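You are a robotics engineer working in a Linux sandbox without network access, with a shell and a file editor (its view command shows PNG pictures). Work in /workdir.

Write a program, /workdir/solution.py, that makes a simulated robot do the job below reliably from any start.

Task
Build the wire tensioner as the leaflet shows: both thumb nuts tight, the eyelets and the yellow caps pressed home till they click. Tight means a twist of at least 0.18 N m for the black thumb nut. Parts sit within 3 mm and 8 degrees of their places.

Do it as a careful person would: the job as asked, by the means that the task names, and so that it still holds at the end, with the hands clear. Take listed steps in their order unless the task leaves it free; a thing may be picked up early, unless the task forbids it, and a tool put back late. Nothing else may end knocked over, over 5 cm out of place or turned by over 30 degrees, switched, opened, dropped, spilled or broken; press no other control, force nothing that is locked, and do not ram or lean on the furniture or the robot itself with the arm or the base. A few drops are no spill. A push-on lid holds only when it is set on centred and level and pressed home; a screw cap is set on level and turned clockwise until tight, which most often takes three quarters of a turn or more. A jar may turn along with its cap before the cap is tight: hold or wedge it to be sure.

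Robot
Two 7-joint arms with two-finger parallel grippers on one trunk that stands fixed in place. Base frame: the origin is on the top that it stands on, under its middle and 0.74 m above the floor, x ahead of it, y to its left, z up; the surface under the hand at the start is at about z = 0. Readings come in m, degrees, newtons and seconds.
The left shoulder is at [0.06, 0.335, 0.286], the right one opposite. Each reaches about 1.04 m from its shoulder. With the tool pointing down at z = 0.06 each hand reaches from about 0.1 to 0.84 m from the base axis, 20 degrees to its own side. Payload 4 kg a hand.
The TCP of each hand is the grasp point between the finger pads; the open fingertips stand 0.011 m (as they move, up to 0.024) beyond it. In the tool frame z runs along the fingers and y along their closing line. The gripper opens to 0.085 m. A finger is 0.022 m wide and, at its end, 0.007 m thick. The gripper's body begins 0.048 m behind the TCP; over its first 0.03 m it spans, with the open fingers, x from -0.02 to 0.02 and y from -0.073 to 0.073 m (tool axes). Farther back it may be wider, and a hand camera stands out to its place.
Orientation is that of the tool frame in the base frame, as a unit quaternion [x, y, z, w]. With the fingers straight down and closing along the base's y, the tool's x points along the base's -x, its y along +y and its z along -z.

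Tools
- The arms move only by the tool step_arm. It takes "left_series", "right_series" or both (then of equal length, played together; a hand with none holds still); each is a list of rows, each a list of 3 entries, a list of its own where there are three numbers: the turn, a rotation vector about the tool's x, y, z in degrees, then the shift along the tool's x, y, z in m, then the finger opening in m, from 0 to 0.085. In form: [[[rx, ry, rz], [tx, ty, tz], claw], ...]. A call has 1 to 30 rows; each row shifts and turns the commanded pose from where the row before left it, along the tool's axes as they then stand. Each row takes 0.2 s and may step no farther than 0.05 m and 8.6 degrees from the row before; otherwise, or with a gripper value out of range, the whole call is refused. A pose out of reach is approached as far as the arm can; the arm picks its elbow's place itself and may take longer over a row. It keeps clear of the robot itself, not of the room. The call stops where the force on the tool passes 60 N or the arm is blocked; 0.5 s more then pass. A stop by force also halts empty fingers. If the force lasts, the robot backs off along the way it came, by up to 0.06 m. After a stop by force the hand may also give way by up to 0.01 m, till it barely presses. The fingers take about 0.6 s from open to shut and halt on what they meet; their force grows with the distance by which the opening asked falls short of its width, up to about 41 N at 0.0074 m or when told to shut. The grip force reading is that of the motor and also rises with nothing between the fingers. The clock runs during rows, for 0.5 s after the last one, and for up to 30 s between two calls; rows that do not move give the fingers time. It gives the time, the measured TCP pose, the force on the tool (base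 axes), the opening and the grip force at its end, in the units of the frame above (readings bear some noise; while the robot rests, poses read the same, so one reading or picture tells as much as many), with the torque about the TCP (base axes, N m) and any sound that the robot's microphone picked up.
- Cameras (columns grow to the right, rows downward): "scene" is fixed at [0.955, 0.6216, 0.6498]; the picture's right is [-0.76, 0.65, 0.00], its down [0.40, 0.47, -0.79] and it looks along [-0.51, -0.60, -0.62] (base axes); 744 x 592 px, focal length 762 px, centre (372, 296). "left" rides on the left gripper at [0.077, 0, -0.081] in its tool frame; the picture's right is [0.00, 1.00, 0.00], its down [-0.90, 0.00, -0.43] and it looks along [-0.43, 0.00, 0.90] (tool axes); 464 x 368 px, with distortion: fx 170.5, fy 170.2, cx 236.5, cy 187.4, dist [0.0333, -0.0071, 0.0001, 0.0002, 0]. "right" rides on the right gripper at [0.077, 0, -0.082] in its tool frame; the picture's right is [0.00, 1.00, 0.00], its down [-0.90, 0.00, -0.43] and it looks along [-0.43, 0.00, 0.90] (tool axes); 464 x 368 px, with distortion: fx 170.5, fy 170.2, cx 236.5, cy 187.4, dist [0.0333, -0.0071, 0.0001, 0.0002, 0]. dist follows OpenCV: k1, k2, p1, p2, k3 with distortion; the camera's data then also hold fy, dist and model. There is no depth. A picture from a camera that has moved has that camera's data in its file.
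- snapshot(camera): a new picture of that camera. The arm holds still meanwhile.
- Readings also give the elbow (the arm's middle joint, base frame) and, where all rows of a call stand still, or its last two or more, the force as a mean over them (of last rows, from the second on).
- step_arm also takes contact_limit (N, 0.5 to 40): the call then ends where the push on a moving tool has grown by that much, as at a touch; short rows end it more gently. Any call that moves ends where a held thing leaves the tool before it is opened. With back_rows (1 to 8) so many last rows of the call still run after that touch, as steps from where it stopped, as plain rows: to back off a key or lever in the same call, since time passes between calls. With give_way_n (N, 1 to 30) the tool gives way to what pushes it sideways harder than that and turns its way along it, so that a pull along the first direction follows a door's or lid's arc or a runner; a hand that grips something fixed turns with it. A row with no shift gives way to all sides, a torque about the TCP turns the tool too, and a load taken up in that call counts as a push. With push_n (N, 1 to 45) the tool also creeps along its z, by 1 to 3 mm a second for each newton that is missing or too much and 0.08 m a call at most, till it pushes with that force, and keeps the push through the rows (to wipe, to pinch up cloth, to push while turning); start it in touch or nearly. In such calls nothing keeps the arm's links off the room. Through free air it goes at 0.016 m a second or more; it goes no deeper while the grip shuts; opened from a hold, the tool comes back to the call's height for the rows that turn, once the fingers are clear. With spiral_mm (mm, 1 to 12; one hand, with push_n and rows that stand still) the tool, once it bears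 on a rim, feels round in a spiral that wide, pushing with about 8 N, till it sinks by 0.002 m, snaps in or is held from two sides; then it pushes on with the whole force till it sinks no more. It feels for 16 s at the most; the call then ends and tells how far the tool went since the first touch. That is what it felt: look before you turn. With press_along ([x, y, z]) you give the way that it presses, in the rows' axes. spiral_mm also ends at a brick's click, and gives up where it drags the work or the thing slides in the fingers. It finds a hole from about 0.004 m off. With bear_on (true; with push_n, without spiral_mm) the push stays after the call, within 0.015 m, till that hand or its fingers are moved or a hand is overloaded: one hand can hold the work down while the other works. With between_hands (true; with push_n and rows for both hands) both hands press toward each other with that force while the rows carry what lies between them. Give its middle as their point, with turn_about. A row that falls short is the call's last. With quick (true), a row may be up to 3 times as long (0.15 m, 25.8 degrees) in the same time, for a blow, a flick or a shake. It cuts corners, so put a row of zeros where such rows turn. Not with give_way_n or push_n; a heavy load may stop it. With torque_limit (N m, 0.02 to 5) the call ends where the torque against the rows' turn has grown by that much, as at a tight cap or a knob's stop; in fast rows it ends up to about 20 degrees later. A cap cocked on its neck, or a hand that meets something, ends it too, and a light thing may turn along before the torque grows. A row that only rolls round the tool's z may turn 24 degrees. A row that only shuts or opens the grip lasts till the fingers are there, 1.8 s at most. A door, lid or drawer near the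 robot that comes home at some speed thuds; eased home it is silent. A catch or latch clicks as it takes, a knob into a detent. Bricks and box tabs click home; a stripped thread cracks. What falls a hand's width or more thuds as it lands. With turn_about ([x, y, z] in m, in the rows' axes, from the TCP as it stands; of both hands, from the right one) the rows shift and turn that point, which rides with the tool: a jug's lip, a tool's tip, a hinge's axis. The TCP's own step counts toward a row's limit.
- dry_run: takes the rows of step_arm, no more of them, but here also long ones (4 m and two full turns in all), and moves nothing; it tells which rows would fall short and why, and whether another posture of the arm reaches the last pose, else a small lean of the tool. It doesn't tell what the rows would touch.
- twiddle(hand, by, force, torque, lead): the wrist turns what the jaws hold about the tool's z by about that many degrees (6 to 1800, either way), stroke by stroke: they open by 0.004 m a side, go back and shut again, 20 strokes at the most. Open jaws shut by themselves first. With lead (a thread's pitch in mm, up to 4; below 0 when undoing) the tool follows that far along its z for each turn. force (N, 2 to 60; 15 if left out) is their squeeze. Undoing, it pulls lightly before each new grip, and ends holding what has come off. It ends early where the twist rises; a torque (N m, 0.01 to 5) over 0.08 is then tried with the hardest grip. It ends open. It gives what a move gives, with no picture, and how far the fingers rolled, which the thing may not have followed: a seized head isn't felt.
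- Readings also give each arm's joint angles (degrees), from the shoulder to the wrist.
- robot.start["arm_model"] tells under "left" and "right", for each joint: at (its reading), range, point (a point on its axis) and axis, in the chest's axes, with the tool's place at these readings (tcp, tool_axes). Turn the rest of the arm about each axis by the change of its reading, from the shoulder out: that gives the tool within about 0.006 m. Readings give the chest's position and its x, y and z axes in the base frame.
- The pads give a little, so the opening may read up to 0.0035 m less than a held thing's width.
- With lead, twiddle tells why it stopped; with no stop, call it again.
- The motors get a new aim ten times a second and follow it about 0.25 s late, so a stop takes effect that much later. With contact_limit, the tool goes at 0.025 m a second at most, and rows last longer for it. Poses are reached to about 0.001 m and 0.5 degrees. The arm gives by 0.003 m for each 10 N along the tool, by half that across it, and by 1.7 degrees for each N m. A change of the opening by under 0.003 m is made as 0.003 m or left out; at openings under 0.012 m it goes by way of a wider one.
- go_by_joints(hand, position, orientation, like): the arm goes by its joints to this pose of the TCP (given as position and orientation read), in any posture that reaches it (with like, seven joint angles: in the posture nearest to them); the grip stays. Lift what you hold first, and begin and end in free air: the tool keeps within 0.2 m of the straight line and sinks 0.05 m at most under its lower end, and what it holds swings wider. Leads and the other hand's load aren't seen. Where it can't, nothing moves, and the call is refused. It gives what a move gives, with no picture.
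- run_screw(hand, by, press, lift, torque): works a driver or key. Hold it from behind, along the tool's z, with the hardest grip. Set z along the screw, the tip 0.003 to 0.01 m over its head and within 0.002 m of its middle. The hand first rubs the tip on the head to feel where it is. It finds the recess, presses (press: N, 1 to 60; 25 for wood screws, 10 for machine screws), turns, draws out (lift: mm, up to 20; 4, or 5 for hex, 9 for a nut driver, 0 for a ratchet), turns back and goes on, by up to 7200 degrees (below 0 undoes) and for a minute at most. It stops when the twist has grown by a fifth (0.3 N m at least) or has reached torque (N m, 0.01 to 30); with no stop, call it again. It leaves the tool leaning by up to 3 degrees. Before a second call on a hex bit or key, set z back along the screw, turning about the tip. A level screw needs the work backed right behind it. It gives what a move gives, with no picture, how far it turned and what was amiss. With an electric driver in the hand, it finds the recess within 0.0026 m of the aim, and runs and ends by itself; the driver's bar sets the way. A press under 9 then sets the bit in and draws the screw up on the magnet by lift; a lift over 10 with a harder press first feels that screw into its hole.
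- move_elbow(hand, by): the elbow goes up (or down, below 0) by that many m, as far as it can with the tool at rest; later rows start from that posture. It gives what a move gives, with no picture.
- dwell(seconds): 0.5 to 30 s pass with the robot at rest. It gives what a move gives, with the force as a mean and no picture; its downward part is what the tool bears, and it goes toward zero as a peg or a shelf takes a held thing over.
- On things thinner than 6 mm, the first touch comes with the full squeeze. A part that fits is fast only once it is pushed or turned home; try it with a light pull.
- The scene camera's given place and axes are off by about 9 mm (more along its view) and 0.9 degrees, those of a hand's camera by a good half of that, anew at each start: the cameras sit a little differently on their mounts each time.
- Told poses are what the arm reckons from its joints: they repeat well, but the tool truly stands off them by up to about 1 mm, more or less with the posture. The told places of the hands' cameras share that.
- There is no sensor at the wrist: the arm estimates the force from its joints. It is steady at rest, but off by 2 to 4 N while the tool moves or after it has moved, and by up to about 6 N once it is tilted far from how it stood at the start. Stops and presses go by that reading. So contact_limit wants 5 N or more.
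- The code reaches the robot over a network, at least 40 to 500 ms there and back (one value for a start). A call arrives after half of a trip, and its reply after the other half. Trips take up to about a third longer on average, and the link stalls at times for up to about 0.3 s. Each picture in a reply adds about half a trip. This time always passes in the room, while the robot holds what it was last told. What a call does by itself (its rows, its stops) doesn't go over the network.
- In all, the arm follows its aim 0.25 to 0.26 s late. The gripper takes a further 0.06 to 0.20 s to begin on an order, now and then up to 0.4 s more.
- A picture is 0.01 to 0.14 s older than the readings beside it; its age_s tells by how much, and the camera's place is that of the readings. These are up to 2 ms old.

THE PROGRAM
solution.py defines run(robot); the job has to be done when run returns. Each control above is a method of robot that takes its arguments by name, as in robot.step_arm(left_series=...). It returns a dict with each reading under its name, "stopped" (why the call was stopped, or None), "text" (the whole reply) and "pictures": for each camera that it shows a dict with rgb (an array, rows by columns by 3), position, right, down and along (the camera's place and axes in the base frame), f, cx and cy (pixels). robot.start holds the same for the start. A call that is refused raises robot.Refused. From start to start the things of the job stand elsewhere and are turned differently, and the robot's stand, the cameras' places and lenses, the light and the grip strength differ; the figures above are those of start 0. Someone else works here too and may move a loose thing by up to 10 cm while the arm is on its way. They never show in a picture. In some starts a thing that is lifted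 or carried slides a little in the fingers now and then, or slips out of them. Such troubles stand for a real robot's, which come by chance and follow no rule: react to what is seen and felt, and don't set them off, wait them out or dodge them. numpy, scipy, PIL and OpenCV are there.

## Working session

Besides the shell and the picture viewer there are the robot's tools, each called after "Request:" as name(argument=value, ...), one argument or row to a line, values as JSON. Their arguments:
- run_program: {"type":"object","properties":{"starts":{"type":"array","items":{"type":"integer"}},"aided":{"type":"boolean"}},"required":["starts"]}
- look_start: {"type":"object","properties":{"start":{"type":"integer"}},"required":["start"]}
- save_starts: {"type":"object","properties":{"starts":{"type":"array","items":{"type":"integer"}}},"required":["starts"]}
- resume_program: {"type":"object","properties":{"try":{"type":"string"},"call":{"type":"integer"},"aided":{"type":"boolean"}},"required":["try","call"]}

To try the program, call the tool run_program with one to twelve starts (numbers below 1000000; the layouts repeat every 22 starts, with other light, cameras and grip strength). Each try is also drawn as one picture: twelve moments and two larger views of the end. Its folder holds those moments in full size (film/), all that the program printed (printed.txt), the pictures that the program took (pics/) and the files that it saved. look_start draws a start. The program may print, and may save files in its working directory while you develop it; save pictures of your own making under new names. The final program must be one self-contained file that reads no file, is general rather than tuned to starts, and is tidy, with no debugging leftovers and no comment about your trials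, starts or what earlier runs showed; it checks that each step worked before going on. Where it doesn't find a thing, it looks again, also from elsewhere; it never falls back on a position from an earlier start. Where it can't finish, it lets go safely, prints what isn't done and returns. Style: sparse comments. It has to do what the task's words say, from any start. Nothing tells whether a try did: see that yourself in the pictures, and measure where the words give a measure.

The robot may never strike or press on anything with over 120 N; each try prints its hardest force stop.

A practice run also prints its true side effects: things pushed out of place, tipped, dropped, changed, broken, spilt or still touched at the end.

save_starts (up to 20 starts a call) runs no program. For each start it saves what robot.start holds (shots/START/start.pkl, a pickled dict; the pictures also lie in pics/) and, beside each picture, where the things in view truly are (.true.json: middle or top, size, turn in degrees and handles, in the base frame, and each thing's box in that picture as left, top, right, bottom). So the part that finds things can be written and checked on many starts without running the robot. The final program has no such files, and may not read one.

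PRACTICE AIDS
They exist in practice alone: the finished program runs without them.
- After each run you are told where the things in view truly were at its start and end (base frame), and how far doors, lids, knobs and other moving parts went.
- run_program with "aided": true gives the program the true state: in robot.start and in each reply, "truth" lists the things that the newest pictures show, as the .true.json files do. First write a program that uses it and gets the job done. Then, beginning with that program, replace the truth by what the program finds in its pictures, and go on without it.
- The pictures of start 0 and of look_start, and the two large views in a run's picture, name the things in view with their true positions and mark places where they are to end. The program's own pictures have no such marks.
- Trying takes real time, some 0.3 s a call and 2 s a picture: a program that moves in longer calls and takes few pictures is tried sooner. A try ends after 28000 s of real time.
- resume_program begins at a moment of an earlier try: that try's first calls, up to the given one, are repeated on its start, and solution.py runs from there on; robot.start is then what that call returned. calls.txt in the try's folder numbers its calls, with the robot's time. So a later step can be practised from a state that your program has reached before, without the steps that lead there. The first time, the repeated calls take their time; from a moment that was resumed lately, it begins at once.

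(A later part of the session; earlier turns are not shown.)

```bash
cd /workdir; sed -n 1,380p src/e_job.py
```

```text
# ---------------------------------------------------------------- getting about

NO_HAND = np.empty((0, 4))


def approach(poses, step=None):
    """Where the hand starts straight down and where it works; on the table, first where it stops to look."""
    if step:
        return np.stack([raised(poses, max(step.entry + 10 * MM, 25 * MM)), poses])
    near = poses @ frame(25 * MM * poses[..., 2, 0], 0, 25 * MM * poses[..., 2, 2])
    return np.stack([raised(poses @ frame(z=-40 * MM), 40 * MM), near, poses])


class Pilot:
    """Moves one arm at a time clear of everything known, the other one parked."""

    def __init__(self, robot, bench):
        self.bench = bench
        self.arms = [Arm(robot, side) for side in ('left', 'right')]
        self.shunned = []
        self.choose_parking()

    def other(self, arm):
        return self.arms[arm is self.arms[0]]

    def is_parked(self, arm):
        return arm.is_at(arm.parking)

    def around(self, arm, radii, swings, heights, tilts=(0,)):
        """Tool poses round the arm's shoulder, the camera outward; swings count toward the arm's own side."""
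        radius, swing, z, tilt = grid(radii, swings, heights, tilts)
        x, y, _ = arm.chain.shoulder
        swing = swing * np.sign(y)
        return tool_frame(x + radius * np.cos(np.radians(swing)), y + radius * np.sin(np.radians(swing)), z, swing, tilt)

    def choose_parking(self):
        for arm in self.arms:
            poses = self.around(arm, [.33], [50, 35, 20, 10, 0, -10], [.25, .33, .41])
            centres, radii = arm.chain.spheres(arm.chain.posture(poses), hand_spheres(.085))
            room = (distance_to(self.bench.fixtures(), centres) - radii).min(1)
            liking = poses[:, 1, 3] * np.sign(arm.chain.shoulder[1]) - .3 * poses[:, 2, 3] + 50 * np.minimum(room, .02)
            arm.parking = poses[liking.argmax()]

    def room(self, arm, postures, hand, others, without=None):
        """Each posture's distance from the nearest obstacle, and from the table."""
        centres, radii = arm.chain.spheres(postures, hand)
        solids = self.bench.solids(without) + self.other(arm).chain.solids(others)
        if without:
            solids.append(without.solid)
        return (distance_to(solids, centres) - radii).min(1), (centres[..., 2] - radii).min(1)

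    def effort(self, arm, stages, opening, target=None):
        """How awkward it is to go through each column of poses; infinite where it can't be done."""
        other = self.other(arm)
        postures = arm.chain.posture(stages.reshape(-1, 4, 4)).reshape(len(stages), -1, 7)
        effort = np.max([arm.chain.strain(q) for q in postures], axis=0)
        able = np.isfinite(effort)
        if able.any():
            room, height = np.reshape(self.room(arm, postures[:, able].reshape(-1, 7), hand_spheres(opening),
                                                other.chain.posture(other.parking[None])[0], target), (2, len(stages), -1))
            tight = (1 - np.minimum(room / (15 * MM), 1)).sum(0)
            effort[able] += np.where(np.minimum(room, height).min(0) > 0, .7 * tight, np.inf)
        for side, pose in self.shunned:
            if side == arm.side:
                effort += 3 * ((gap(pose, stages) < .03) & (abs(stages - pose).max((2, 3)) < .3)).any(0)
        return effort

    def grip_efforts(self, arm, poses, choices, step=None, target=None):
        """The effort of each grip (rows) on a part at each pose (columns)."""
        efforts = np.empty((len(choices), len(poses)))
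        for opening in {grip.opening for grip in choices}:
            alike = [i for i, grip in enumerate(choices) if grip.opening == opening]
            tools = np.concatenate([poses @ choices[i].pose for i in alike])
            efforts[alike] = self.effort(arm, approach(tools, step), opening, target).reshape(len(alike), -1)
        return efforts

    def look_down(self, arm, pose):
        """Goes above the pose, turned as little as lets the camera see the plate steeply."""
        heading, tilt, rise = grid(yaw_of(pose) + np.arange(-180, 180, 30), [-30, -15, 0, 15, 30, 40], [.055, .11])
        poses = tool_frame(*pose[:2, 3], pose[2, 3] + rise, heading, tilt)
        dislike = norm(turn(pose, poses), axis=1) / 20 + 20 * rise + np.maximum(-tilt, 0) / 2
        self.travel(arm, poses[np.argmin(self.effort(arm, poses[None], arm.opening) + dislike)])

    def clearance(self, arm, sweeps):
        """The least room along each run of postures."""
        room = np.min(self.room(arm, sweeps.reshape(-1, 7), arm.hand(), self.other(arm).joints), axis=0)
        return room.reshape(sweeps.shape[:-1]).min(-1)

    def detours(self, arm, start, end, need):
        """Grows a tree of clear steps from either end; gives the ways on which the two meet."""
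        def nearest(postures, branches):
            tips = np.array([branch[-1] for branch in branches])
            index = norm(postures[:, None] - tips, axis=2).argmin(1)
            clear = self.clearance(arm, np.linspace(postures, tips[index], 16, axis=1)) > need
            return [branches[i] + [posture] for i, posture in zip(index[clear], postures[clear])], np.flatnonzero(clear)

        chain, random = arm.chain, np.random.default_rng(len(self.shunned))
        open_air = chain.posture(self.around(arm, [.32, .45], np.arange(-75, 46, 15), [.2, .34]))
        lowest = chain.forward(np.array([start, end]))[0][:, 2, 3].min()
        trees = [[start]], [[end]]
        for growing, other in [trees, trees[::-1]] * 10:
            open_air[:, 6] = random.uniform(*sorted([start[6], end[6]]), len(open_air))
            nearby = [growing[i][-1] for i in random.integers(len(growing), size=70)]
            aims = np.vstack([open_air[::2], nearby + random.normal(0, (.07, .1, 0, .14, .1, .14, .2), (70, 7))])
            aims = aims[np.isfinite(chain.strain(aims)) & (chain.forward(aims)[0][:, 2, 3] > lowest)]
            grown = nearest(aims, growing)[0]
            if grown:
                growing += grown
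                ways = [grown[i] + rest[-2::-1] for rest, i in zip(*nearest(np.array([way[-1] for way in grown]), other))]
                for way in sorted(ways, key=lambda way: norm(np.diff(way, axis=0), axis=1).sum())[:6]:
                    yield way if growing is trees[0] else way[::-1]

    def clear_route(self, arm, goal, onward):
        """Tries ways through the joints' space: straight, over the top, then round about."""
        chain, others, refusals = arm.chain, self.other(arm).joints, 0
        start, end = chain.settle(arm.joints[None], arm.pose)[0], chain.posture(goal[None])[0]
        if not np.isfinite([start, end]).all():
            return None
        need = min(self.clearance(arm, start[None]), np.clip(self.clearance(arm, end[None]), 0, 15 * MM)) - 3 * MM
        plain = [[start, end]] + [[start, chain.settle(start[None], raised(arm.pose, height), 8)[0],
                                   chain.posture(raised(goal, height)[None])[0], end] for height in (.05, .12, .2)]
        for route in concatenated(plain, self.detours(arm, start, end, need)):
            poses = arm.path(route) if np.isfinite(route).all() else None
            trail = chain.follow(arm.joints, poses + onward) if poses else None
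            if trail is None or onward and self.room(arm, trail[len(poses):], NO_HAND, others)[0].min() < -10 * MM:
                continue
            trail = np.vstack([arm.joints, trail[:len(poses)]])
            if self.clearance(arm, np.linspace(trail[:-1], trail[1:], 5).reshape(-1, 7)) > min(need, max(need - 5 * MM, 0)):
                if arm.allows(poses + onward):
                    return arm.paced(poses, trail)
                refusals += 1
                if refusals == 4:
                    break
        return None

    def travel(self, arm, goal, then=None):
        """Takes the hand through free air to the goal, such that it can `then` go straight on."""
        if not self.is_parked(self.other(arm)):
            self.park(self.other(arm))
        self.fly(arm, goal, [] if then is None else line(goal, then))

    def swing_over(self, arm, goal):
        posture = arm.chain.posture(aloft(goal)[None])[0]
        sweep = np.linspace(arm.chain.settle(arm.joints[None], aloft(arm.pose), 8)[0], posture, 60)
        if np.isfinite(sweep).all() and self.clearance(arm, sweep) > 10 * MM:
            arm.swing(posture)

    def fly(self, arm, goal, onward):
        try:
            poses = self.clear_route(arm, goal, onward)
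            for remedy in (arm.lift_elbow, lambda: self.swing_over(arm, goal), arm.unwind):
                if poses is None:
                    remedy()
                    poses = self.clear_route(arm, goal, onward)
            if poses is None:
                raise Retry(f'no clear way for the {arm.side} arm')
            arm.play(poses)
            arm.aim = arm.pose
            if arm.stopped or gap(arm.pose, goal) > .02:
                raise Retry(f'the {arm.side} arm was held up: {arm.stopped}')
            if not arm.is_at(goal):
                arm.move(goal)
            arm.lift_elbow()
        except Retry:
            self.shunned.append((arm.side, goal))
            raise

    def park(self, arm):
        self.rise(arm)
        self.fly(arm, arm.parking, [])

    def rise(self, arm):
        """Straight up, till the hand is above everything on the table."""
        hand = arm.hand()
        short = .07 - (carry(arm.pose, hand[:, :3])[:, 2] - hand[:, 3]).min()
        if short > 5 * MM:
            arm.move(raised(arm.pose, short))


# ---------------------------------------------------------------- the job

# At first these parts only settle a little into their place: by at least this much more than beside it.
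SHALLOW = {'pad': .7 * MM, 'nut': 1.3 * MM, 'eyelet': MM}
SLACKS = (0., 3 * MM, 6 * MM)


@dataclass
class Pick:
    arm: Arm
    thing: Thing
    grip: Grip
    turn: np.ndarray
    direct: bool
    effort: float

    @property
    def pose(self):
        return self.thing.pose @ self.turn @ self.grip.pose


class Builder:
    def __init__(self, robot):
        self.robot, self.bench = robot, Bench()
        self.pilot = Pilot(robot, self.bench)
        self.arms = self.pilot.arms
        self.plate_moved = False
        self.lost_at = self.searched = None
        self.shown, self.clicked = [], []
        self.tries, self.slides, self.turned = Counter(), Counter(), Counter()

    # ---- looking

    def look(self, arm):
        view = arm.view()
        self.plate_moved |= self.bench.plate is not None and plate_has_left(view, self.bench.plate)
        self.shown = self.bench.note(view, arm.held_in(view))
        return view

    def scene(self):
        return View(self.robot.snapshot(camera='scene')['pictures']['scene'])

    def survey(self, found, focus, spread=.45):
        """Looks from place after place, each showing the most of what is unseen near the focus."""
        bench, views, options = self.bench, [], []
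        for arm in self.arms:
            poses = self.pilot.around(arm, [.3, .42, .54, .66], np.arange(-100, 61, 20), [.16, .26], [-15, 0, 25])
            for pose in poses[self.pilot.effort(arm, poses[None], .085) < 2.5]:
                eye = pose @ arm.camera
                pixels = arm.first_view.project(bench.cells, eye)
                near = norm(bench.cells - eye[:3, 3], axis=1) < min(.5, 1.7 * eye[2, 3])
                options.append((arm, pose, near & arm.first_view.shows(pixels, 15) & (pixels[:, 1] < 210)))
        away = np.where(distance_to(bench.fixtures(), bench.cells) > 0, norm(bench.cells - focus, axis=1), np.inf)
        for k in range(16):
            if found(views) or not options:
                break
            likely = np.exp(-(away / min(spread + .04 * k, .45)) ** 2)
            gains = [(bench.unseen * likely)[cells].sum() / (1 + gap(arm.pose, pose) + self.pilot.is_parked(arm))
                     for arm, pose, cells in options]
            arm, pose, _ = options.pop(int(np.argmax(gains)))
            with suppress(Retry):
                self.pilot.travel(arm, pose)
                views.append(self.look(arm))
        return views

    def views_of_plate(self, arm, place):
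        """Pictures from all round the wrist's range."""
        heading, tilt, away = grid(np.arange(0, 360, 15), [0, 20], [.25, .32])
        poses = tool_frame(*place[:3, 3], heading, tilt) @ frame(.18 * away - .077, 0, .081 - away)
        effort = self.pilot.effort(arm, poses[None], .085) + 5 * away
        rolls = np.degrees(arm.chain.posture(poses)[:, 6])
        views = []
        for i, roll in enumerate(np.array([115, 40, -40, -115]) * (1 if arm.joints[6] > 0 else -1)):
            choice = np.where(np.isfinite(effort), effort + abs(rolls - roll) / 15 + abs(tilt - 20 * (i % 2)) / 20, np.inf)
            if np.isfinite(choice.min()):
                effort[choice.argmin()] = np.inf
                with suppress(Retry):
                    self.pilot.travel(arm, poses[choice.argmin()])
                    views.append(arm.view())
        return views

    def views_round(self, thing, size):
        """Close, slanting pictures of a thing from three sides."""
        middle, options, views = thing.middle, [], []
        bearing, heading, tilt, away = grid(np.arange(0, 360, 30), np.arange(0, 360, 30), [0, 20], np.add([.16, .21], .6 * size))
        sides = frame(yaw=bearing, pitch=38)[:, :3, 2]
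        hidden = distance_to(self.bench.solids(thing), middle + sides * np.linspace(.03, .15, 13)[:, None, None]).min(0) < 12 * MM
        for arm in self.arms:
            poses = frame(*(middle + away[:, None] * sides).T) @ tool_frame(0, 0, 0, heading, tilt) @ frame(*-arm.camera[:3, 3])
            pixels = arm.first_view.project(middle[None], poses @ arm.camera)[:, 0]
            effort = self.pilot.effort(arm, poses[None], arm.claw) + 20 * away + 3 * hidden + self.pilot.is_parked(arm)
            effort[~arm.first_view.shows(pixels, 70) | (pixels[:, 1] > 180)] = np.inf
            options.append((np.sort(effort)[:60].clip(0, 20).sum(), arm, poses, effort))
        _, arm, poses, effort = min(options, key=lambda option: option[0])
        for _ in range(5):
            best = np.argmin(effort + norm(turn(arm.pose, poses), axis=1) / 90)
            if len(views) == 3 or np.isinf(effort[best]):
                break
            effort += 8 * np.maximum(np.cos(np.radians(bearing - bearing[best])) + .2, 0)
            with suppress(Retry):
                self.pilot.travel(arm, poses[best])
                views.append(self.look(arm))
        return views

    def locate_plate(self, arm, rough, calibrate=False):
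        """Finds the plate exactly, and on it how the hand's camera sits."""
        self.bench.plate = rough
        views = self.views_of_plate(arm, rough)
        rough = find_plate(views) if views else None
        if rough is None:
            raise Retry('the plate is not to be seen')
        tries = [fit(views, PLATE_OUTLINE, rough @ frame(yaw=yaw), (12, 8, 5, 3, 2, 1.5, 1.5), calibrate=calibrate)
                 for yaw in (0, 180)]
        plate, support, *mount = max(tries, key=lambda result: result[1])
        if support < .4:
            raise Retry('the plate is not to be made out')
        self.bench.plate, self.plate_moved = plate, False
        arm.mount = mount[0] if mount else arm.mount
        for view in views:
            view.remount(arm.mount)
            self.bench.note(view, arm.held_in(view))
        return views

    def follow_plate(self, arm):
        """A picture for work on the plate, which is measured anew in it."""
        view, bench = self.look(arm), self.bench
        beside_hand = shrunk(view.image.max(2) > 70, 5) | shrunk(view.ground, 3)
        outline = PLATE_OUTLINE[view.read(beside_hand, carry(bench.plate, PLATE_OUTLINE[:, :3]))[0]]
        plate, support = fit([view], outline, bench.plate, (12, 6, 3, 1.5))
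        if self.plate_moved or support < .35:
            self.plate_moved = True
            raise Retry('the plate is not where it was')
        bench.plate = plate
        if any(step.kind == 'lever' for step in bench.fitted):
            lever, support = fit([view], KINDS['lever'].outline, plate @ LEVER_SEAT, (3, 2, 1.5))
            bench.lever = inv(plate) @ lever if support > .3 else bench.lever
        return view

    def find_plate_again(self, arm):
        rough = find_plate([self.scene(), arm.view()])
        self.locate_plate(arm, self.bench.plate if rough is None else rough)

    def miss(self, place):
        """Notes where a part was last, so that a fresh search begins there."""
        self.lost_at, self.searched = place, None

    def examine(self, thing, name):
        """Finds out from close by whether a thing is a part of this kind, and how it lies."""
        bench, kind = self.bench, KINDS[name]
        views = self.views_round(thing, kind.length * MM) if thing.doubt < 4 else []
        pose, support = lie_of(views, name, thing.middle, bench.above_ground) if views else (None, 0)
        thing.askew = False
        if support > (.42 if kind.colour == 'plain' else .2):
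            ground = bench.ground_at(pose[:3, 3])
            thing.askew = bool(thing.doubt or pose[2, 2] < .98 or abs(pose[2, 3] - ground) > 3.5 * MM)
            thing.pose = pose if thing.askew else frame(*pose[:2, 3], ground, 0 if kind.is_round else yaw_of(pose))
            thing.kind, thing.colour, thing.prisms, thing.seen_from, thing.support = name, kind.colour, kind.prisms, .1, 1.
            bench.things = [other for other in bench.things if other is not thing and (
                other.checked or distance_to([thing.solid], other.middle) > 12 * MM)] + [thing]
        elif views or thing.doubt:
            thing.kind = None
        thing.checked = True

    def take_stock(self, name, enough):
        """Examines what may be parts of this kind till there are enough; returns how many there are."""
        def count():
            return sum(thing.checked for thing in self.bench.of_kind(name))

        kind, origin = KINDS[name], self.bench.plate if self.lost_at is None else self.lost_at
        for _ in range(4):
            suspects = [thing for thing in self.bench.things if not thing.checked and thing.kind in (None, name)
                        and thing.colour == kind.colour and thing.prisms[0][2:4].max() < (.7 * kind.length + 12) * MM]
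            if suspects and count() < enough:
                self.examine(min(suspects, key=lambda thing: gap(thing.pose, origin) + (not thing.kind)), name)
        return count()

    def search(self, name, known):
        bench = self.bench
        self.searched = bench.sought = name
        bench.unseen[:] = 1
        focus, spread = (bench.plate, .45) if self.lost_at is None else (self.lost_at, .1)
        self.survey(lambda _: self.take_stock(name, known + 1) > known, focus[:3, 3] * (1, 1, 0), spread)
        bench.sought = None
        bench.things = [thing for thing in bench.things if thing.kind and thing.checked or not thing.is_raised]

    def get_bearings(self):
        bench = self.bench
        views = [self.scene()] + [arm.first_view for arm in self.arms]
        bench.leaflet = find_leaflet(views)
        self.pilot.choose_parking()
        for arm in self.arms:
            arm.unwind()
            arm.lift_elbow()
        views += self.survey(lambda more: find_plate(views + more) is not None, (.4, 0, 0))
        bench.plate = find_plate(views)
        if bench.plate is None:
            raise Retry('the plate is not to be seen')
        for arm in self.arms:
            views += self.locate_plate(arm, bench.plate, calibrate=True)
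            arm.first_view.remount(arm.mount)
```

```bash
cd /workdir; sed -n 381,730p src/e_job.py
```

```text
        leaflet = find_leaflet(views)
        bench.leaflet = bench.leaflet if leaflet is None else leaflet
        self.survey(lambda _: all(len(bench.of_kind(kind)) >= bench.wanted(kind) for kind in KINDS), bench.plate[:3, 3])
        bench.footholds += [thing.pose[:2, 3] for thing in bench.things if thing.kind] + [bench.plate[:2, 3]]
        for thing in bench.things:
            thing.checked = bool(thing.kind)

    # ---- taking and putting down

    def seat_efforts(self, arm, step, choices):
        seats = self.bench.seat(step) @ KINDS[step.kind].turns
        return self.pilot.grip_efforts(arm, seats, choices, step) + max(self.tries[arm, step] - 1, 0)

    def picks(self, step):
        """The easiest ways to take each part to the seat, or else to a place from which that is easy."""
        bench, kind = self.bench, KINDS[step.kind]
        onward = {arm: self.seat_efforts(arm, step, kind.fitting).min(1) + [grip.penalty for grip in kind.fitting]
                  for arm in self.arms}
        detour = 2.5 + min(efforts.min() for efforts in onward.values())
        for thing in bench.of_kind(step.kind):
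            ways = [(False, kind.moving, kind.turns)] + [(True, kind.fitting, kind.turns)] * int(bench.lies_free(thing))
            if thing.askew:
                flips = frame(z=np.array([0, kind.prisms[0][5:].sum()]), roll=[0, 180])[:1 + kind.reversible]
                ways = [(False, righting_grips(kind, thing.pose @ flip), flip[None]) for flip in flips]
            for (direct, choices, turns), arm in product(ways, self.arms):
                if not choices or not thing.checked:
                    continue
                efforts = self.pilot.grip_efforts(arm, thing.pose @ turns, choices, target=thing)
                efforts += (onward[arm] if direct else np.array([detour + grip.penalty for grip in choices]))[:, None]
                i, j = np.unravel_index(efforts.argmin(), efforts.shape)
                effort = efforts[i, j] + .4 * self.pilot.is_parked(arm) + thing.doubt - 6 * (thing.is_raised or thing.askew)
                if np.isfinite(effort):
                    yield Pick(arm, thing, choices[i], turns[j], direct, effort)

    def choose_pick(self, step):
        bench = self.bench
        known = self.take_stock(step.kind, bench.wanted(step.kind))
        if known < (1 if self.searched == step.kind else bench.wanted(step.kind)):
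            self.search(step.kind, known)
        for bench.slack in SLACKS:
            picks = list(self.picks(step))
            if picks:
                return min(picks, key=lambda pick: pick.effort)
        parts = bench.of_kind(step.kind)
        bench.things = [thing for thing in bench.things if thing not in parts and (
            thing.kind and bench.wanted(thing.kind) or parts and min(gap(thing.pose, part.pose) for part in parts) > .12)]
        self.plate_moved = True
        raise Retry(f'found no {step.kind} that can be taken and fitted')

    def aim_at(self, pick):
        """Goes near the part and sees exactly where it is; returns the stops on the way down to it."""
        arm, thing, bench = pick.arm, pick.thing, self.bench
        name, kind, planned = thing.kind, KINDS[thing.kind], pick.pose
        arm.claw = pick.grip.opening
        self.pilot.travel(arm, approach(planned)[0])
        view = self.look(arm)
        if thing not in bench.things or thing.kind != name:
            self.miss(thing.pose)
            raise Retry(f'the {name} is not where it was')
        if not thing.askew:
            pose, support = fit([view], kind.outline, thing.pose, (1.5, 1.5) if thing in self.shown else (6, 3, 1.5),
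                                (0, 1) if kind.is_round else (0, 1, 5))
            if thing not in self.shown and support < .55:
                thing.distrust()
                raise Retry(f'the {name} does not look as it should')
            thing.pose = pose
        stops = approach(pick.pose)
        if (norm(turn(planned, pick.pose)) > 15 or pick.direct and not bench.lies_free(thing)
                or np.isinf(self.pilot.effort(arm, stops[:, None], pick.grip.opening, thing)[0])):
            self.pilot.shunned.append((arm.side, planned))
            raise Retry(f'the {name} needs another grip')
        return stops

    def take(self, pick):
        arm, thing, grip, bench = pick.arm, pick.thing, pick.grip, self.bench
        name, kind, stops = thing.kind, KINDS[thing.kind], self.aim_at(pick)
        self.pilot.travel(arm, *stops[1:])
        for _ in range(2):
            if not arm.is_at(stops[2]):
                arm.feel(stops[2])
        if not arm.is_at(stops[2]):
            thing.checked = not thing.askew
            self.pilot.shunned.append((arm.side, stops[2]))
            raise Retry(f'something is in the way of the fingers at the {name}')
        arm.set_claw(0)
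        soft = name in LOOKALIKE and grip.width / 3 < arm.opening < grip.width - 3.5 * MM
        if not (soft or -3.5 * MM < arm.opening - grip.width < 2 * MM):
            thing.distrust()
            self.pilot.shunned.append((arm.side, stops[2]))
            arm.set_claw(grip.opening)
            raise Retry(f'the fingers missed the {name}')
        if name in LOOKALIKE and grip.width > 2 * kind.height:
            thing.kind, thing.felt = 'pad' if soft else 'disc', True
        if thing.kind != name:
            arm.set_claw(grip.opening)
            bench.sort_lookalikes()
            raise Retry(f'that is a {thing.kind}')
        in_hand = inv(grip.pose)
        in_hand[[0, 2], 3] = (inv(arm.pose) @ thing.pose @ pick.turn)[[0, 2], 3]
        bench.things.remove(thing)
        arm.load = Load(name, grip, in_hand, arm.opening, sure=not thing.askew or (thing.pose @ pick.turn)[2, 2] > .95)
        if pick.direct:
            arm.load.pixels = arm.view().margin(kind, arm.pose @ in_hand)
        self.pilot.rise(arm)
        bench.slack = 0.

    def set_aside(self, arm, step):
        """Puts the held part on a free place from which it is easy to fit."""
        bench, pilot, load, kind = self.bench, self.pilot, arm.load, KINDS[arm.load.kind]
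        onward = {hand: self.seat_efforts(hand, step, kind.fitting).min(1) for hand in self.arms}
        spots = bench.free_spots((kind.length / 2 + 25) * MM)
        reach = np.array([norm(spots - hand.chain.shoulder * (1, 1, 0), axis=1) for hand in self.arms])
        spots = spots[np.argsort((abs(reach - .5) ** 2).sum(0) * 10 + .3 * norm(spots - arm.pose[:3, 3], axis=1))]
        best_effort, best = np.inf, None
        for i, spot in enumerate(spots[::len(spots) // 40 + 1]):
            poses = frame(*spot, np.arange(0, 360, 15))
            down = pilot.grip_efforts(arm, poses @ load.grip.rest, [load.grip])[0]
            again = np.min([(pilot.grip_efforts(hand, poses, kind.fitting) + onward[hand][:, None]).min(0)
                            + .4 * (hand is not arm) for hand in self.arms], axis=0)
            efforts = down + np.minimum(again.min() if kind.is_round else again, 12 + i)
            if efforts.min() < best_effort:
                best_effort, best = efforts.min(), poses[efforts.argmin()]
            if best_effort < min(effort.min() for effort in onward.values()) + 2 + .15 * i:
                break
        if best is None:
            raise Retry(f'no free place for the {load.kind}')
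        stops = approach(best @ load.grip.rest @ inv(load.pose))
        pilot.travel(arm, stops[0])
        self.look(arm)
        if distance_to(bench.solids(), carry(best, kind.outline[:, :3])).min() < 10 * MM:
            raise Retry('the free place is taken')
        pilot.travel(arm, *stops[1:])
        for _ in range(2):
            if arm.pose[2, 3] > stops[2, 2, 3] + 3 * MM:
                arm.feel(raised(stops[2], -MM))
        arm.let_go()
        bench.things.append(Thing(load.kind, kind.colour, best, kind.prisms, .3, 1., 1., felt=True, checked=load.sure))
        arm.move(stops[1])
        pilot.travel(arm, stops[0])
        self.look(arm)

    # ---- fitting

    def thread_on(self, arm, step, seated):
        """Lowers the held part onto its post or into its slot, dabbing round for the hole where it stands on top."""
        entry, rest = raised(seated, step.entry), raised(seated, step.rest)
        arm.move(raised(entry, 4 * MM), within=.4 * MM)
        if step.kind in SHALLOW:
            beside = arm.dab(entry @ frame(y=5 * MM))
            return arm.search(raised(entry, -beside), SHALLOW[step.kind], 30)
        for _ in range(6):
            arm.feel(raised(arm.aim, rest[2, 3] - arm.aim[2, 3] - 2 * MM))
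            if arm.pose[2, 3] - rest[2, 3] < min(5 * MM, (step.entry - step.rest) / 2):
                return True
            level = raised(arm.aim, arm.pose[2, 3] - arm.aim[2, 3])
            if not arm.search(level, 1.3 * MM, 30 if level[2, 3] > entry[2, 3] - 4 * MM else 8):
                break
        return False

    def insert(self, arm, step):
        """Sets the held part in its place, and presses it home if it is one that clicks."""
        bench, kind = self.bench, KINDS[step.kind]
        for bench.slack in SLACKS:
            efforts = self.seat_efforts(arm, step, [arm.load.grip])[0]
            if np.isfinite(efforts.min()):
                break
        else:
            raise Retry('the seat is out of reach with this grip')
        hold = kind.turns[efforts.argmin()] @ inv(arm.load.pose)
        self.pilot.look_down(arm, approach(bench.seat(step) @ hold, step)[0])
        uncovered = self.follow_plate(arm).ground & arm.load.pixels
        if uncovered.sum() > 25 and self.slides[step] < 3:
            self.slides[step] += 1
            raise Retry(f'the {step.kind} has slid in the fingers')
        above, seated = approach(bench.seat(step) @ hold, step)
        self.pilot.travel(arm, above, seated)
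        arm.clicked = False
        is_on = self.thread_on(arm, step, seated)
        if is_on and step.kind in CLICKING:
            arm.press(26, seated[2, 3] - 2 * MM)
            is_on = arm.clicked or arm.pose[2, 3] - seated[2, 3] < (step.entry + step.rest) / 2
        if not is_on:
            raise Retry(f'the {step.name} does not go on')
        arm.let_go()
        bench.fitted.append(step)
        arm.move(above)
        self.clicked += [step] * arm.clicked

    def write_off(self, step):
        self.bench.fitted.remove(step)
        self.miss(self.bench.seat(step))
        raise Retry(f'the {step.name} has not stayed on')

    def shows_on_seat(self, step, view):
        seat = self.bench.seat(step)
        pose, support = fit([view], KINDS[step.kind].outline, seat, (2, 1.5), (2,), any_tone=True)
        return support > .4 and gap(pose, seat) < 4 * MM

    def confirm(self, step):
        """Looks whether the part sits on its seat, in doubt also from elsewhere."""
        seat = self.bench.seat(step)
        arm = min(self.arms, key=lambda arm: gap(arm.pose, seat))
        self.pilot.look_down(arm, tool_frame(*raised(seat, max(step.entry, .015) + .034)[:3, 3], yaw_of(arm.pose), 0))
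        if not (self.shows_on_seat(step, self.follow_plate(arm))
                or any(self.shows_on_seat(step, view) for view in self.views_of_plate(arm, seat))):
            self.write_off(step)

    def go_over(self, step, choices, whole_turn=False):
        """Brings an empty hand over a fitted part; returns it and its pose for work there."""
        upright = frame(yaw=np.arange(0, 360, 15))
        if step.kind == 'eyelet':
            upright = frame(pitch=-90) @ frame(6.5 * MM) @ upright
        options = []
        for arm, grip in product(self.arms, choices):
            efforts = self.pilot.grip_efforts(arm, self.bench.seat(step) @ upright, [grip], step)[0]
            efforts += grip.penalty + .4 * self.pilot.is_parked(arm) + 4 * whole_turn * np.isinf(efforts).mean()
            options.append((efforts.min(), arm, upright[efforts.argmin()] @ grip.pose))
        effort, arm, hold = min(options, key=lambda option: option[0])
        if np.isinf(effort):
            raise Retry(f'the {step.name} is out of reach')
        arm.claw = choices[0].opening
        self.pilot.look_down(arm, approach(self.bench.seat(step) @ hold, step)[0])
        self.follow_plate(arm)
        above, seated = approach(self.bench.seat(step) @ hold, step)
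        self.pilot.travel(arm, above, seated)
        return arm, seated

    def tighten(self, step):
        grip = KINDS['nut'].fitting[0]
        arm, seated = self.go_over(step, [grip], whole_turn=True)

        def level_with_nut():
            left_to_go = np.clip(step.rest - self.turned[step] / 360 * THREAD_PITCH * MM, 0, step.rest)
            arm.move(frame(*(raised(seated, left_to_go + MM) - arm.pose)[:3, 3]) @ arm.pose)

        def twiddle(by, **options):
            level_with_nut()
            reply = arm.call('twiddle', hand=arm.side, by=by, lead=np.sign(by) * THREAD_PITCH, **options)
            self.turned[step] += reply['fingers rolled']
            return 'torque' in (arm.stopped or '')

        level_with_nut()
        arm.set_claw(0)
        width = arm.opening
        arm.set_claw(grip.opening)
        if abs(width - grip.width) > 4 * MM:
            self.turned[step] = 0
            self.write_off(step)
        tight = 0
        for call in range(8):
            tight = tight + 1 if twiddle(90 if tight else 800, torque=.3) else 0
            if tight == 2:
                break
            if tight and self.turned[step] < 360 and call < 2:
                # It binds at the top of the thread: back off and start anew.
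                twiddle(-180)
                tight = 0
        arm.set_claw(grip.opening)
        arm.move(raised(arm.pose, .07))
        if tight < 2:
            raise Retry(f'the {step.name} is not tight')

    def push_home(self, step):
        """Presses a part that has not clicked with the shut fingertips."""
        top = 20 if step.kind == 'eyelet' else 14
        arm, seated = self.go_over(step, pushes(top))
        arm.set_claw(0)
        arm.clicked = False
        arm.feel(raised(seated, -MM))
        arm.press(52, seated[2, 3] - 5 * MM)
        depth = seated[2, 3] - arm.pose[2, 3]
        arm.move(raised(arm.pose, .06))
        if arm.clicked:
            self.clicked.append(step)
        elif depth > 3.5 * MM:
            self.write_off(step)

    def tidy_hands(self, step):
        """After a mishap: up, and rid of whatever is held."""
        for arm in self.arms:
            if arm.has_lost_load():
                if norm((arm.pose @ arm.load.pose - self.bench.seat(step))[:2, 3]) < 5 * MM:
                    self.bench.fitted.append(step)
                self.miss(arm.pose)
                arm.let_go()
            self.pilot.rise(arm)
            if self.plate_moved and not self.pilot.is_parked(arm):
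                self.find_plate_again(arm)
            if arm.load:
                arm.load.sure = False
                self.set_aside(arm, step)

    def put_on(self, step):
        for _ in range(5):
            pick = self.choose_pick(step)
            self.take(pick)
            if pick.direct:
                self.tries[pick.arm, step] += 1
                return self.insert(pick.arm, step)
            self.set_aside(pick.arm, step)
        raise Retry(f'found no grip with which to fit the {step.name}')

    def attempt(self, step):
        self.bench.slack = 0.
        self.tidy_hands(step)
        if step not in self.bench.fitted:
            self.put_on(step)
        if step.kind == 'nut':
            self.tighten(step)
        elif step.kind in CLICKING:
            for _ in range(3):
                if step not in self.clicked:
                    self.push_home(step)
        else:
            self.confirm(step)

    def finish(self):
        for arm in self.arms:
            if arm.load:
                with suppress(Retry):
                    self.tidy_hands(STEPS[len(self.bench.fitted)])
            if arm.load:
                with suppress(Retry):
                    arm.feel(raised(arm.pose, -arm.pose[2, 3]))
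                arm.let_go()
        for arm in self.arms:
            with suppress(Retry):
                if not self.pilot.is_parked(arm):
                    self.pilot.park(arm)


def persist(action, tries):
    for _ in range(tries):
        try:
            action()
            return True
        except Retry as trouble:
            print(trouble)
    return False


def run(robot):
    builder = Builder(robot)
    left = list(STEPS)
    if persist(builder.get_bearings, 3):
        while left and persist(lambda: builder.attempt(left[0]), 24):
            left.pop(0)
    builder.finish()
    left = [step for step in STEPS if step in left or step.kind in CLICKING and step not in builder.clicked]
    print('not done: ' + ', '.join(step.name for step in left) if left else 'the tensioner is built')
```

```bash
cd /workdir; cat devlog.py; cat x3.py; echo ------; cut -c1-220 runs/037_start127/log.txt | head -60
```

```text
# ---- development log
import sys, time, functools, os, pickle, traceback
_log = open('log.txt','w',buffering=1)
_state = {'t': 0, 'n': 0, 't0': time.time(), 'views': [], 'truth': None}
_print = print
def L(*a): _print(f"[{_state['n']} {_state['t']:.0f}s]", *a, file=_log)
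def print(*a): L('!!', *a); _log is sys.stdout or _print(f"[{_state['t']:.0f}]", *a)
def P(T): return f"({T[0,3]*1e3:.1f},{T[1,3]*1e3:.1f},{T[2,3]*1e3:.1f} y{yaw_of(T):.1f})"
def TP(T): return f"({T[0,3]*1e3:.0f},{T[1,3]*1e3:.0f},{T[2,3]*1e3:.0f} h{yaw_of(T):.0f} t{np.degrees(np.arcsin(T[2,0])):.0f})"
def wrap(cls, name, before=None, after=None):
    f = getattr(cls, name)
    @functools.wraps(f)
    def g(*a, **k):
        if before: before(*a, **k)
        r = f(*a, **k)
        if after: after(r, *a, **k)
        return r
    setattr(cls, name, g)
def _call(r, arm, control, **k):
    _state['t'] = r['time']; _state['n'] += 1
    if r.get('truth'): _state['truth'] = r['truth']
    extra = [x[:150] for x in r['text'].split('\n') if x and not (control == 'move_elbow' and 'reach' in x) and not x.startswith(('left_', 'right_', 'time', 'chest', 'left joints', 'right joints'))]
    _press.append((arm.pose[2, 3], arm.force[2]))
    extra = [x for x in extra if 'changed by as much' not in x and 'so far' not in x]
    if extra or control != 'step_arm' or abs(arm.force[2]) > 40:
        L('   ', control, {a: b for a, b in k.items() if a in ('contact_limit', 'push_n', 'by')}, P(arm.pose), 'F', r[arm.side + '_ft_force'], 'op', arm.opening, 'q', np.degrees(arm.joints).round().astype(int).tolist() if control != 'step_arm' or any('reach' in e for e in extra) else '', [e.replace('the force on the tool changed by as much as was asked', 'TOUCH').split('; the comm')[0] for e in extra])
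wrap(Arm, 'call', after=_call)
wrap(Arm, 'allows', after=lambda r, arm, poses: r or L('    dry run refused', TP(poses[-1]), arm.robot.dry_run(**{arm.side + '_series': arm.rows(poses[::-(len(poses) // 31 + 1)][::-1])})['text'][:260]))
wrap(Pilot, 'fly', after=lambda r, s, arm, *a: L('  flew', arm.side, TP(arm.pose), np.degrees(arm.joints).round().astype(int).tolist()))
wrap(Builder, 'attempt', before=lambda s, step: L('STEP', step.name, 'real', round(time.time() - _state['t0'])))
wrap(Builder, 'choose_pick', after=lambda p, s, step: L('  pick', p.arm.side, p.thing.kind, P(p.thing.pose), TP(p.pose), 'direct' if p.direct else 'aside', f'e{p.effort:.1f} s{p.thing.support:.2f} w{p.thing.whiteness:.2f}'))
wrap(Builder, 'take', after=lambda r, s, p: L('  took', P(p.thing.pose), f's{p.thing.support:.2f} op {p.arm.opening*1e3:.1f}', 'in hand', ((p.arm.load.pose - inv(p.grip.pose))[:3, 3] * 1e3).round(1)))
_dabs = []
wrap(Arm, 'dab', after=lambda r, arm, place: _dabs.append(f"{(arm.pose - _state['seated'])[0,3]*1e3:.1f},{(arm.pose - _state['seated'])[1,3]*1e3:.1f}:{r*1e3:.1f}/{arm.force[2]:.0f}"))
wrap(Arm, 'search', after=lambda r, arm, *a: (L('    search', r, ' '.join(_dabs)), _dabs.clear()))
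wrap(Builder, 'thread_on', before=lambda s, arm, step, seated: _state.update(seated=seated), after=lambda r, s, arm, step, seated: L('    threaded', r, ((arm.pose - seated)[:3, 3] * 1e3).round(1), 'rest', step.rest * 1e3, 'entry', round(step.entry * 1e3, 1)))
wrap(Arm, 'feel', after=lambda r, arm, goal: L('    feel', 'touch' if arm.stopped else 'free', ((arm.pose - goal)[:3, 3] * 1e3).round(1), 'F', arm.force[2]))
_press = []
wrap(Arm, 'press', before=lambda arm, *a: _press.clear(), after=lambda r, arm, force, floor: L('    press', force, arm.clicked, ' '.join(f'{(z - floor) * 1e3:.1f}/{f:.0f}' for z, f in _press)))
def _height(s, step, view):
    seat = s.bench.seat(step); pose, support = fit([view], KINDS[step.kind].outline, seat, (2, 1.5), (2,), any_tone=True)
    return f'{(pose - seat)[2, 3] * 1e3:.1f}({support:.2f})'
wrap(Builder, 'shows_on_seat', after=lambda r, s, step, v: L('    height', _height(s, step, v) + ('' if r else '!')))
wrap(Builder, 'follow_plate', after=lambda r, s, arm: L('    plate', P(s.bench.plate), _true_plate(), 'uncovered', (r.ground & arm.load.pixels).sum() if arm.load else '', 'lever', P(inv(LEVER_SEAT) @ s.bench.lever) if s.bench.lever is not LEVER_SEAT else ''))
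wrap(Builder, 'locate_plate', after=lambda r, s, arm, *a, **k: L('  located', len(r), P(s.bench.plate), (arm.mount[:3] * 1e3).round(1), np.degrees(arm.mount[3:]).round(2)))
wrap(Builder, 'get_bearings', after=lambda r, s: L('BEARINGS', s.bench.leaflet is not None and P(s.bench.leaflet), '; '.join(f'{t.kind or t.colour} {t.pose[0,3]*1e3:.0f},{t.pose[1,3]*1e3:.0f}' for t in s.bench.things)))
wrap(Builder, 'set_aside', after=lambda r, s, arm, step: L('  aside', TP(arm.pose)))
wrap(Arm, 'let_go', before=lambda arm: L('    let go, part at', P(arm.pose @ arm.load.pose)))

wrap(Builder, 'examine', after=lambda r, s, t, name: L('  examined', name, '->', t.kind, P(t.pose), 'askew' if t.askew else '', f'tilt {np.degrees(np.arccos(t.pose[2, 2].clip(-1, 1))):.0f} doubt {t.doubt}', [(x['name'][-8:], x['centre'], x['tilt']) for x in _state['truth'] or () if norm(t.middle - x['centre']) < .03]))
wrap(Builder, 'search', before=lambda s, name, known: L('  search for', name, known))
def _true_plate(): return [(t['centre'][:2], t['yaw']) for t in _state['truth'] or () if 'plate' in t['name']]
def _view(arm):
    r = arm.robot.snapshot(camera=arm.side); _state['n'] += 1; _state['truth'] = r.get('truth')
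    if _log is not sys.stdout:
        p = dict(r['pictures'][arm.side]); p['rgb'] = cv2.imencode('.png', p['rgb'])[1]
        with open('views.pkl', 'ab') as f: pickle.dump(dict(n=_state['n'], side=arm.side, picture=p, mount=arm.mount, pose=arm.pose, load=arm.load and (arm.load.kind, arm.load.pose), truth=r.get('truth'), where=[s.name for s in traceback.extract_stack()[-12:] if s.name != 'g']), f)
    return View(r['pictures'][arm.side], arm.mount)
Arm.view = _view
wrap(Builder, 'scene', after=lambda r, s: _state.update(n=_state['n'] + 1))

# ---- experiment: let parts fall on the way
_rng = None; _drops = Counter()
_play = Arm.play
def _dropping(arm, poses, **options):
    global _rng
    _rng = _rng or np.random.default_rng(int(abs(arm.chain.zero).sum() * 1e4))
    where = [s.name for s in traceback.extract_stack()[-12:]]
    if arm.load and 'fly' in where and 'look_down' in where and len(poses) > 3:
        kind = arm.load.kind
        if _drops[kind] < (2 if kind == 'cap' else 1) and _rng.random() < {'cap': .5, 'lever': .6, 'wheel': .6, 'disc': .2, 'pad': .3}.get(kind, .4):
            _drops[kind] += 1
            k = int(_rng.integers(2, min(len(poses), 29)))
            rows = arm.rows(poses[:k + 1])
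            for row in rows[max(k - 2, 0):]: row[2] = min(arm.load.opening + .02, .085)
            arm.call('step_arm', **{arm.side + '_series': rows})
            print('* dropped the', kind, TP(arm.pose))
            return _play(arm, [arm.pose] * 3)
    return _play(arm, poses, **options)
Arm.play = _dropping
------
[2 3s]     move_elbow {'by': 0.2} (491.8,230.7,262.8 y180.0) F [0.4, 0.2, -0.2] op 0.0852 q [9, 21, -5, 89, 2, 70, 165] []
[3 4s]     move_elbow {'by': 0.2} (438.9,-136.6,245.1 y180.0) F [0.2, 0.1, -0.5] op 0.0852 q [7, 22, -28, 94, 11, 67, 143] []
[5 12s]   flew right (272,-588,250 h-50 t-0) [-26, 7, 29, 110, -4, 63, 6]
[6 16s]   flew left (564,-148,169 h-150 t-0) [44, 64, 0, 24, 0, 92, 107]
[8 19s]   flew left (511,-67,218 h-75 t20) [39, 33, 7, 82, -22, 52, 53]
[10 22s]   flew left (504,-155,169 h-15 t-0) [56, 57, 27, 43, -22, 84, -23]
[13 26s]     move_elbow {'by': 0.2} (460.2,-208.4,147.9 y29.9) F [1.6, 0.7, -0.4] op 0.0852 q [66, 58, 13, 44, 9, 78, -92] []
[13 26s]   flew left (460,-208,148 h30 t20) [66, 58, 13, 44, 9, 78, -92]
[14 26s]   located 4 (535.1,-167.0,0.0 y-142.4) [ 0.9  8.1 -4.6] [0.14 0.04 0.14]
[15 31s]   flew left (388,335,330 h0 t0) [7, 2, 8, 100, 0, 78, 1]
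[16 38s]   flew right (559,-190,168 h135 t-0) [5, 37, -18, 83, 12, 62, 109]
[18 41s]   flew right (519,-195,169 h60 t0) [16, 30, 0, 92, 0, 57, 43]
[20 44s]   flew right (504,-159,169 h-15 t-0) [33, 31, 19, 93, -12, 58, -25]
[23 48s]     move_elbow {'by': 0.2} (491.7,-90.5,147.6 y-59.9) F [0.7, 0.3, -1.6] op 0.0852 q [56, 38, 25, 90, 6, 57, -99] []
[23 48s]   flew right (492,-90,148 h-60 t20) [56, 38, 25, 90, 6, 57, -99]
[24 48s]   located 4 (534.7,-167.5,0.0 y-142.7) [ 0.6  0.2 -2.6] [ 0.27 -0.11 -0.05]
[25 54s]   flew right (720,-336,260 h0 t25) [-1, 33, -1, 75, 0, 47, 0]
[27 59s]   flew right (211,-596,259 h-60 t-15) [-43, 14, 21, 102, -4, 80, 6]
[30 67s]     move_elbow {'by': 0.2} (113.1,-40.4,261.4 y79.8) F [0.1, 0.7, -1.4] op 0.0852 q [44, -18, -25, 134, -19, 39, 23] []
[30 67s]   flew right (113,-40,261 h80 t25) [44, -18, -25, 134, -19, 39, 23]
[32 70s]   flew right (566,90,259 h40 t25) [36, 33, -6, 75, 4, 47, -2]
[33 70s] BEARINGS (512.7,216.0,0.0 y88.8) pulley 836,-169; cap 749,-124; pulley 521,151; lever 757,-225; cap 457,61; disc 545,22; nut 450,164; pad 402,72; wheel 283,-109; pad 293,-236; eyelet 621,31; nut 340,57; yellow 7
[33 70s] STEP eyelet in the IN slot real 56
[33 70s]   pick left eyelet (928.5,82.6,0.0 y-91.5) (919,83,25 h-2 t45) aside e7.9 s0.93 w0.84
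[35 77s]   flew right (273,-588,250 h-50 t-0) [-27, 8, 27, 110, -3, 63, 5]
[36 81s]   flew left (890,81,93 h-1 t45) [26, 65, 13, 54, 14, 20, -35]
[38 83s]   flew left (921,84,50 h-0 t45) [25, 74, 13, 42, 13, 23, -36]
[39 85s]     feel free [0.1 0.  0.4] F 0.1
[41 88s]   took (930.0,83.4,0.0 y-90.2) s1.00 op 39.9 in hand [-0.9  0.   0.3]
[44 100s]     move_elbow {'by': 0.2} (332.2,17.5,92.9 y-149.8) F [1.5, 2.2, 1.5] op 0.0399 q [25, 48, 2, 95, -38, 72, 150] []
[44 100s]   flew left (332,18,93 h-150 t45) [25, 48, 2, 95, -38, 72, 150]
[46 101s]   flew left (307,4,51 h-150 t45) [26, 52, -1, 98, -40, 65, 153]
[47 104s]     feel free [ 0.6 -0.3  0.9] F 5.7
[47 104s]     let go, part at (300.5,-0.4,-0.1 y119.9)
[50 107s]   flew left (332,19,94 h-150 t45) [24, 49, 2, 95, -38, 72, 150]
[51 107s]   aside (332,19,94 h-150 t45)
[51 107s]   pick left eyelet (300.5,-0.7,0.0 y119.6) (308,-14,27 h-60 t-40) direct e2.9 s0.91 w0.90
[53 114s]     move_elbow {'by': 0.2} (320.8,-36.1,97.5 y-60.5) F [-0.4, 0.7, 1.8] op 0.0348 q [62, 62, 14, 57, -6, 102, 11] []
[53 114s]   flew left (321,-36,98 h-61 t-40) [62, 62, 14, 57, -6, 102, 11]
[55 115s]   flew left (307,-13,52 h-60 t-40) [62, 63, 14, 65, -6, 93, 10]
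[56 118s]     feel free [ 0.2 -0.2  0. ] F 2.6
[59 120s]   took (300.2,-0.1,0.0 y120.0) s0.91 op 21.9 in hand [-0.3  0.   0.5]
[61 126s]     move_elbow {'by': 0.2} (601.9,-73.0,119.4 y37.1) F [1.2, 0.1, 0.2] op 0.0219 q [63, 61, 22, 56, 23, 65, -98] []
[61 126s]   flew left (602,-73,119 h37 t40) [63, 61, 22, 56, 23, 65, -98]
[62 126s]     plate (536.3,-166.7,0.0 y-142.5) [([0.536, -0.167], -143.0)] uncovered 0 lever 
[64 129s]     move_elbow {'by': 0.2} (603.3,-71.3,62.9 y37.8) F [-0.5, 2.2, 1.2] op 0.0219 q [65, 70, 21, 56, 34, 65, -112] []
[64 129s]   flew left (603,-71,63 h38 t50) [65, 70, 21, 56, 34, 65, -112]
[70 136s]     search True 4.2,-3.8:0.4/5 0.2,-0.7:1.9/3
[70 136s]     threaded True [ 0.2 -0.8  6.7] rest 4.0 entry 9.0
[76 141s]     step_arm {} (603.0,-71.3,37.6 y37.5) F [-0.9, 0.3, 10.2] op 0.0219 q  ['heard: snap']
[77 142s]     press 26 True 8.6/8 8.5/10 8.0/13 5.0/11 4.9/13 1.2/10 1.3/3
[77 142s]     let go, part at (624.7,-54.9,22.2 y-89.0)
[79 144s] STEP eyelet in the OUT slot real 134
[80 144s] !! found no eyelet that can be taken and fitted
[80 144s] STEP eyelet in the OUT slot real 134
[83 147s]   flew left (521,-193,170 h60 t0) [49, 65, 0, 22, 0, 93, -109]
[85 151s]   flew left (459,-119,148 h-30 t20) [44, 37, -14, 90, 26, 37, -42]
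[87 154s]   flew left (536,-133,168 h-90 t-0) [36, 60, -31, 39, 26, 86, 36]
[90 159s]     move_elbow {'by': 0.2} (580.2,-87.1,147.7 y-120.1) F [-0.8, 1.3, 0.5] op 0.0351 q [25, 58, -13, 46, -9, 76, 90] []
[90 159s]   flew left (580,-87,148 h-120 t20) [25, 58, -13, 46, -9, 76, 90]
```

```bash
cd /workdir; cat t_r.py; echo -----; cat rp.py; echo ----; cat t_v.py; echo ---; cat vw.py; ls runs/037_start127
```

```text
import sys,pickle
from vw import *
from vt import *
class R:
    class Refused(Exception): pass
def state(run,n,upto,leaflet,plate,nfit):
    r=R(); r.start=pickle.load(open(f'shots/{n}/start.pkl','rb'))
    b=Builder(r); bench=b.bench; bench.leaflet=leaflet; bench.plate=plate; b.pilot.choose_parking()
    bench.fitted=STEPS[:nfit]
    return b
if __name__=='__main__':
    b=state('031_start68',68,0,frame(.5761,.2448,0,85.9),frame(.5473,-.053,0,0),10); bench=b.bench
    D=byn('031_start68')
    for n in (306,322,336):
        bench.things=[]
        print(n,[(t.kind,t.colour,t.pose[:3,3].round(3),round(t.support,2)) for t in bench.note(view(D[n]),[])])
        step=STEPS[10]
        print([b.seat_efforts(a,step,KINDS['pulley'].fitting).min() for a in b.arms])
        for p in b.picks(step): print(p.arm.side,p.direct,p.effort,bench.lies_free(p.thing))
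    b=state('031_start82',82,0,frame(.512,-.2343,0,-87.4),frame(.4542,.1694,0,-11.2),11); bench=b.bench
    D=byn('031_start82'); step=STEPS[11]
    print([b.seat_efforts(a,step,KINDS['pulley'].fitting).min() for a in b.arms])
    for n in [k for k in D if k>555][:8]:
        print(n,[(t.kind,t.colour,t.pose[:3,3].round(3).tolist(),round(t.support,2)) for t in bench.note(view(D[n]),[])])
        for p in b.picks(step): print(p.arm.side,p.direct,p.effort,bench.lies_free(p.thing))
-----
"""Replays a run's pictures through the bench."""
import sys,re,pickle
from vw import *
from vt import *
import vt
def replay(run,upto=10**9,each=None):
    log=open(f'runs/{run}/log.txt').read().splitlines()
    ev=[]
    for l in log:
        m=re.match(r'\[(\d+) \d+s\] (.*)',l)
        if m: ev.append((int(m[1]),m[2].strip()))
    bench=Bench(); names=[s.name for s in STEPS]
    def pose(t):
        m=re.search(r'\(([-\d.]+),([-\d.]+),([-\d.]+) y([-\d.]+)\)',t); return frame(float(m[1])*MM,float(m[2])*MM,float(m[3])*MM,float(m[4]))
    bench.leaflet=pose([t for n,t in ev if t.startswith('BEARINGS')][0]); bench.plate=pose([t for n,t in ev if t.startswith('located')][0])
    i=0; step=None
    for d in load(run):
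        if d['n']>upto: break
        while i<len(ev) and ev[i][0]<d['n']:
            t=ev[i][1]; i+=1
            if t.startswith('STEP'): step=STEPS[names.index(t[5:t.index(' real')])]; bench.fitted=STEPS[:STEPS.index(step)]
            elif t.startswith(('plate (','located')): bench.plate=pose(t)
            elif t.startswith('threaded True'): bench.fitted=STEPS[:STEPS.index(step)+1]
            elif t.startswith('took'):
                p=pose(t); bench.things=[x for x in bench.things if gap(x.pose,p)>.008 or not x.kind]
            elif t.startswith('!!') and re.search('slipped|not where it was|that is no|found no|not stayed',t) and 'plate is' not in t: bench.sought=step.kind
        v=view(d); held=[(d['load'][0],d['pose']@d['load'][1])] if d['load'] else []
        shown=bench.note(v,held)
        if each: each(d,v,bench,shown)
    return bench
def S(t): return f"{t.kind or '?'+t.colour}({t.pose[0,3]*1e3:.0f},{t.pose[1,3]*1e3:.0f},{t.pose[2,3]*1e3:.0f} s{t.support:.2f} w{t.whiteness:.2f}"+(f" {t.prisms[0][2]*2e3:.0f}x{t.prisms[0][3]*2e3:.0f}" if not t.kind else '')+f" d{t.seen_from:.2f})"
if __name__=='__main__':
    run=sys.argv[1]; a,b=int(sys.argv[2]),int(sys.argv[3])
    def each(d,v,bench,shown):
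        if d['n']>=a: print(d['n'],d['where'][-3:-1],' '.join(S(t) for t in shown))
    bench=replay(run,b,each); print('ALL',' '.join(S(t) for t in bench.things))
----
import sys
from vw import *
run=sys.argv[1]; ns=[int(a) for a in sys.argv[2:]]
D=byn(run)
ims=[]
for n in ns:
    k=min(D,key=lambda m:abs(m-n)); ims.append(lab(bgr(D[k]),k))
cv2.imwrite('m.png',np.vstack([np.hstack(ims[i:i+3]+[ims[0]*0]*(3-len(ims[i:i+3]))) for i in range(0,len(ims),3)]))
---
import pickle,cv2,numpy as np,vt
from mont import mont
def load(run):
    out=[]
    with open(f'runs/{run}/views.pkl','rb') as f:
        while True:
            try: out.append(pickle.load(f))
            except EOFError: break
    return out
def rgb(d): return cv2.imdecode(d["picture"]["rgb"],1)
def bgr(d): return np.ascontiguousarray(rgb(d)[...,::-1])
def view(d,mount=None): return vt.View(dict(d['picture'],rgb=rgb(d)),d['mount'] if mount is None else mount)
def byn(run): return {d['n']:d for d in load(run)}
def lab(im,t):
    im=im.copy(); cv2.putText(im,str(t),(3,14),0,.5,(255,0,255),1); return im
calls.txt
film
film.png
log.txt
pics
printed.txt
solution.py
views.pkl
```

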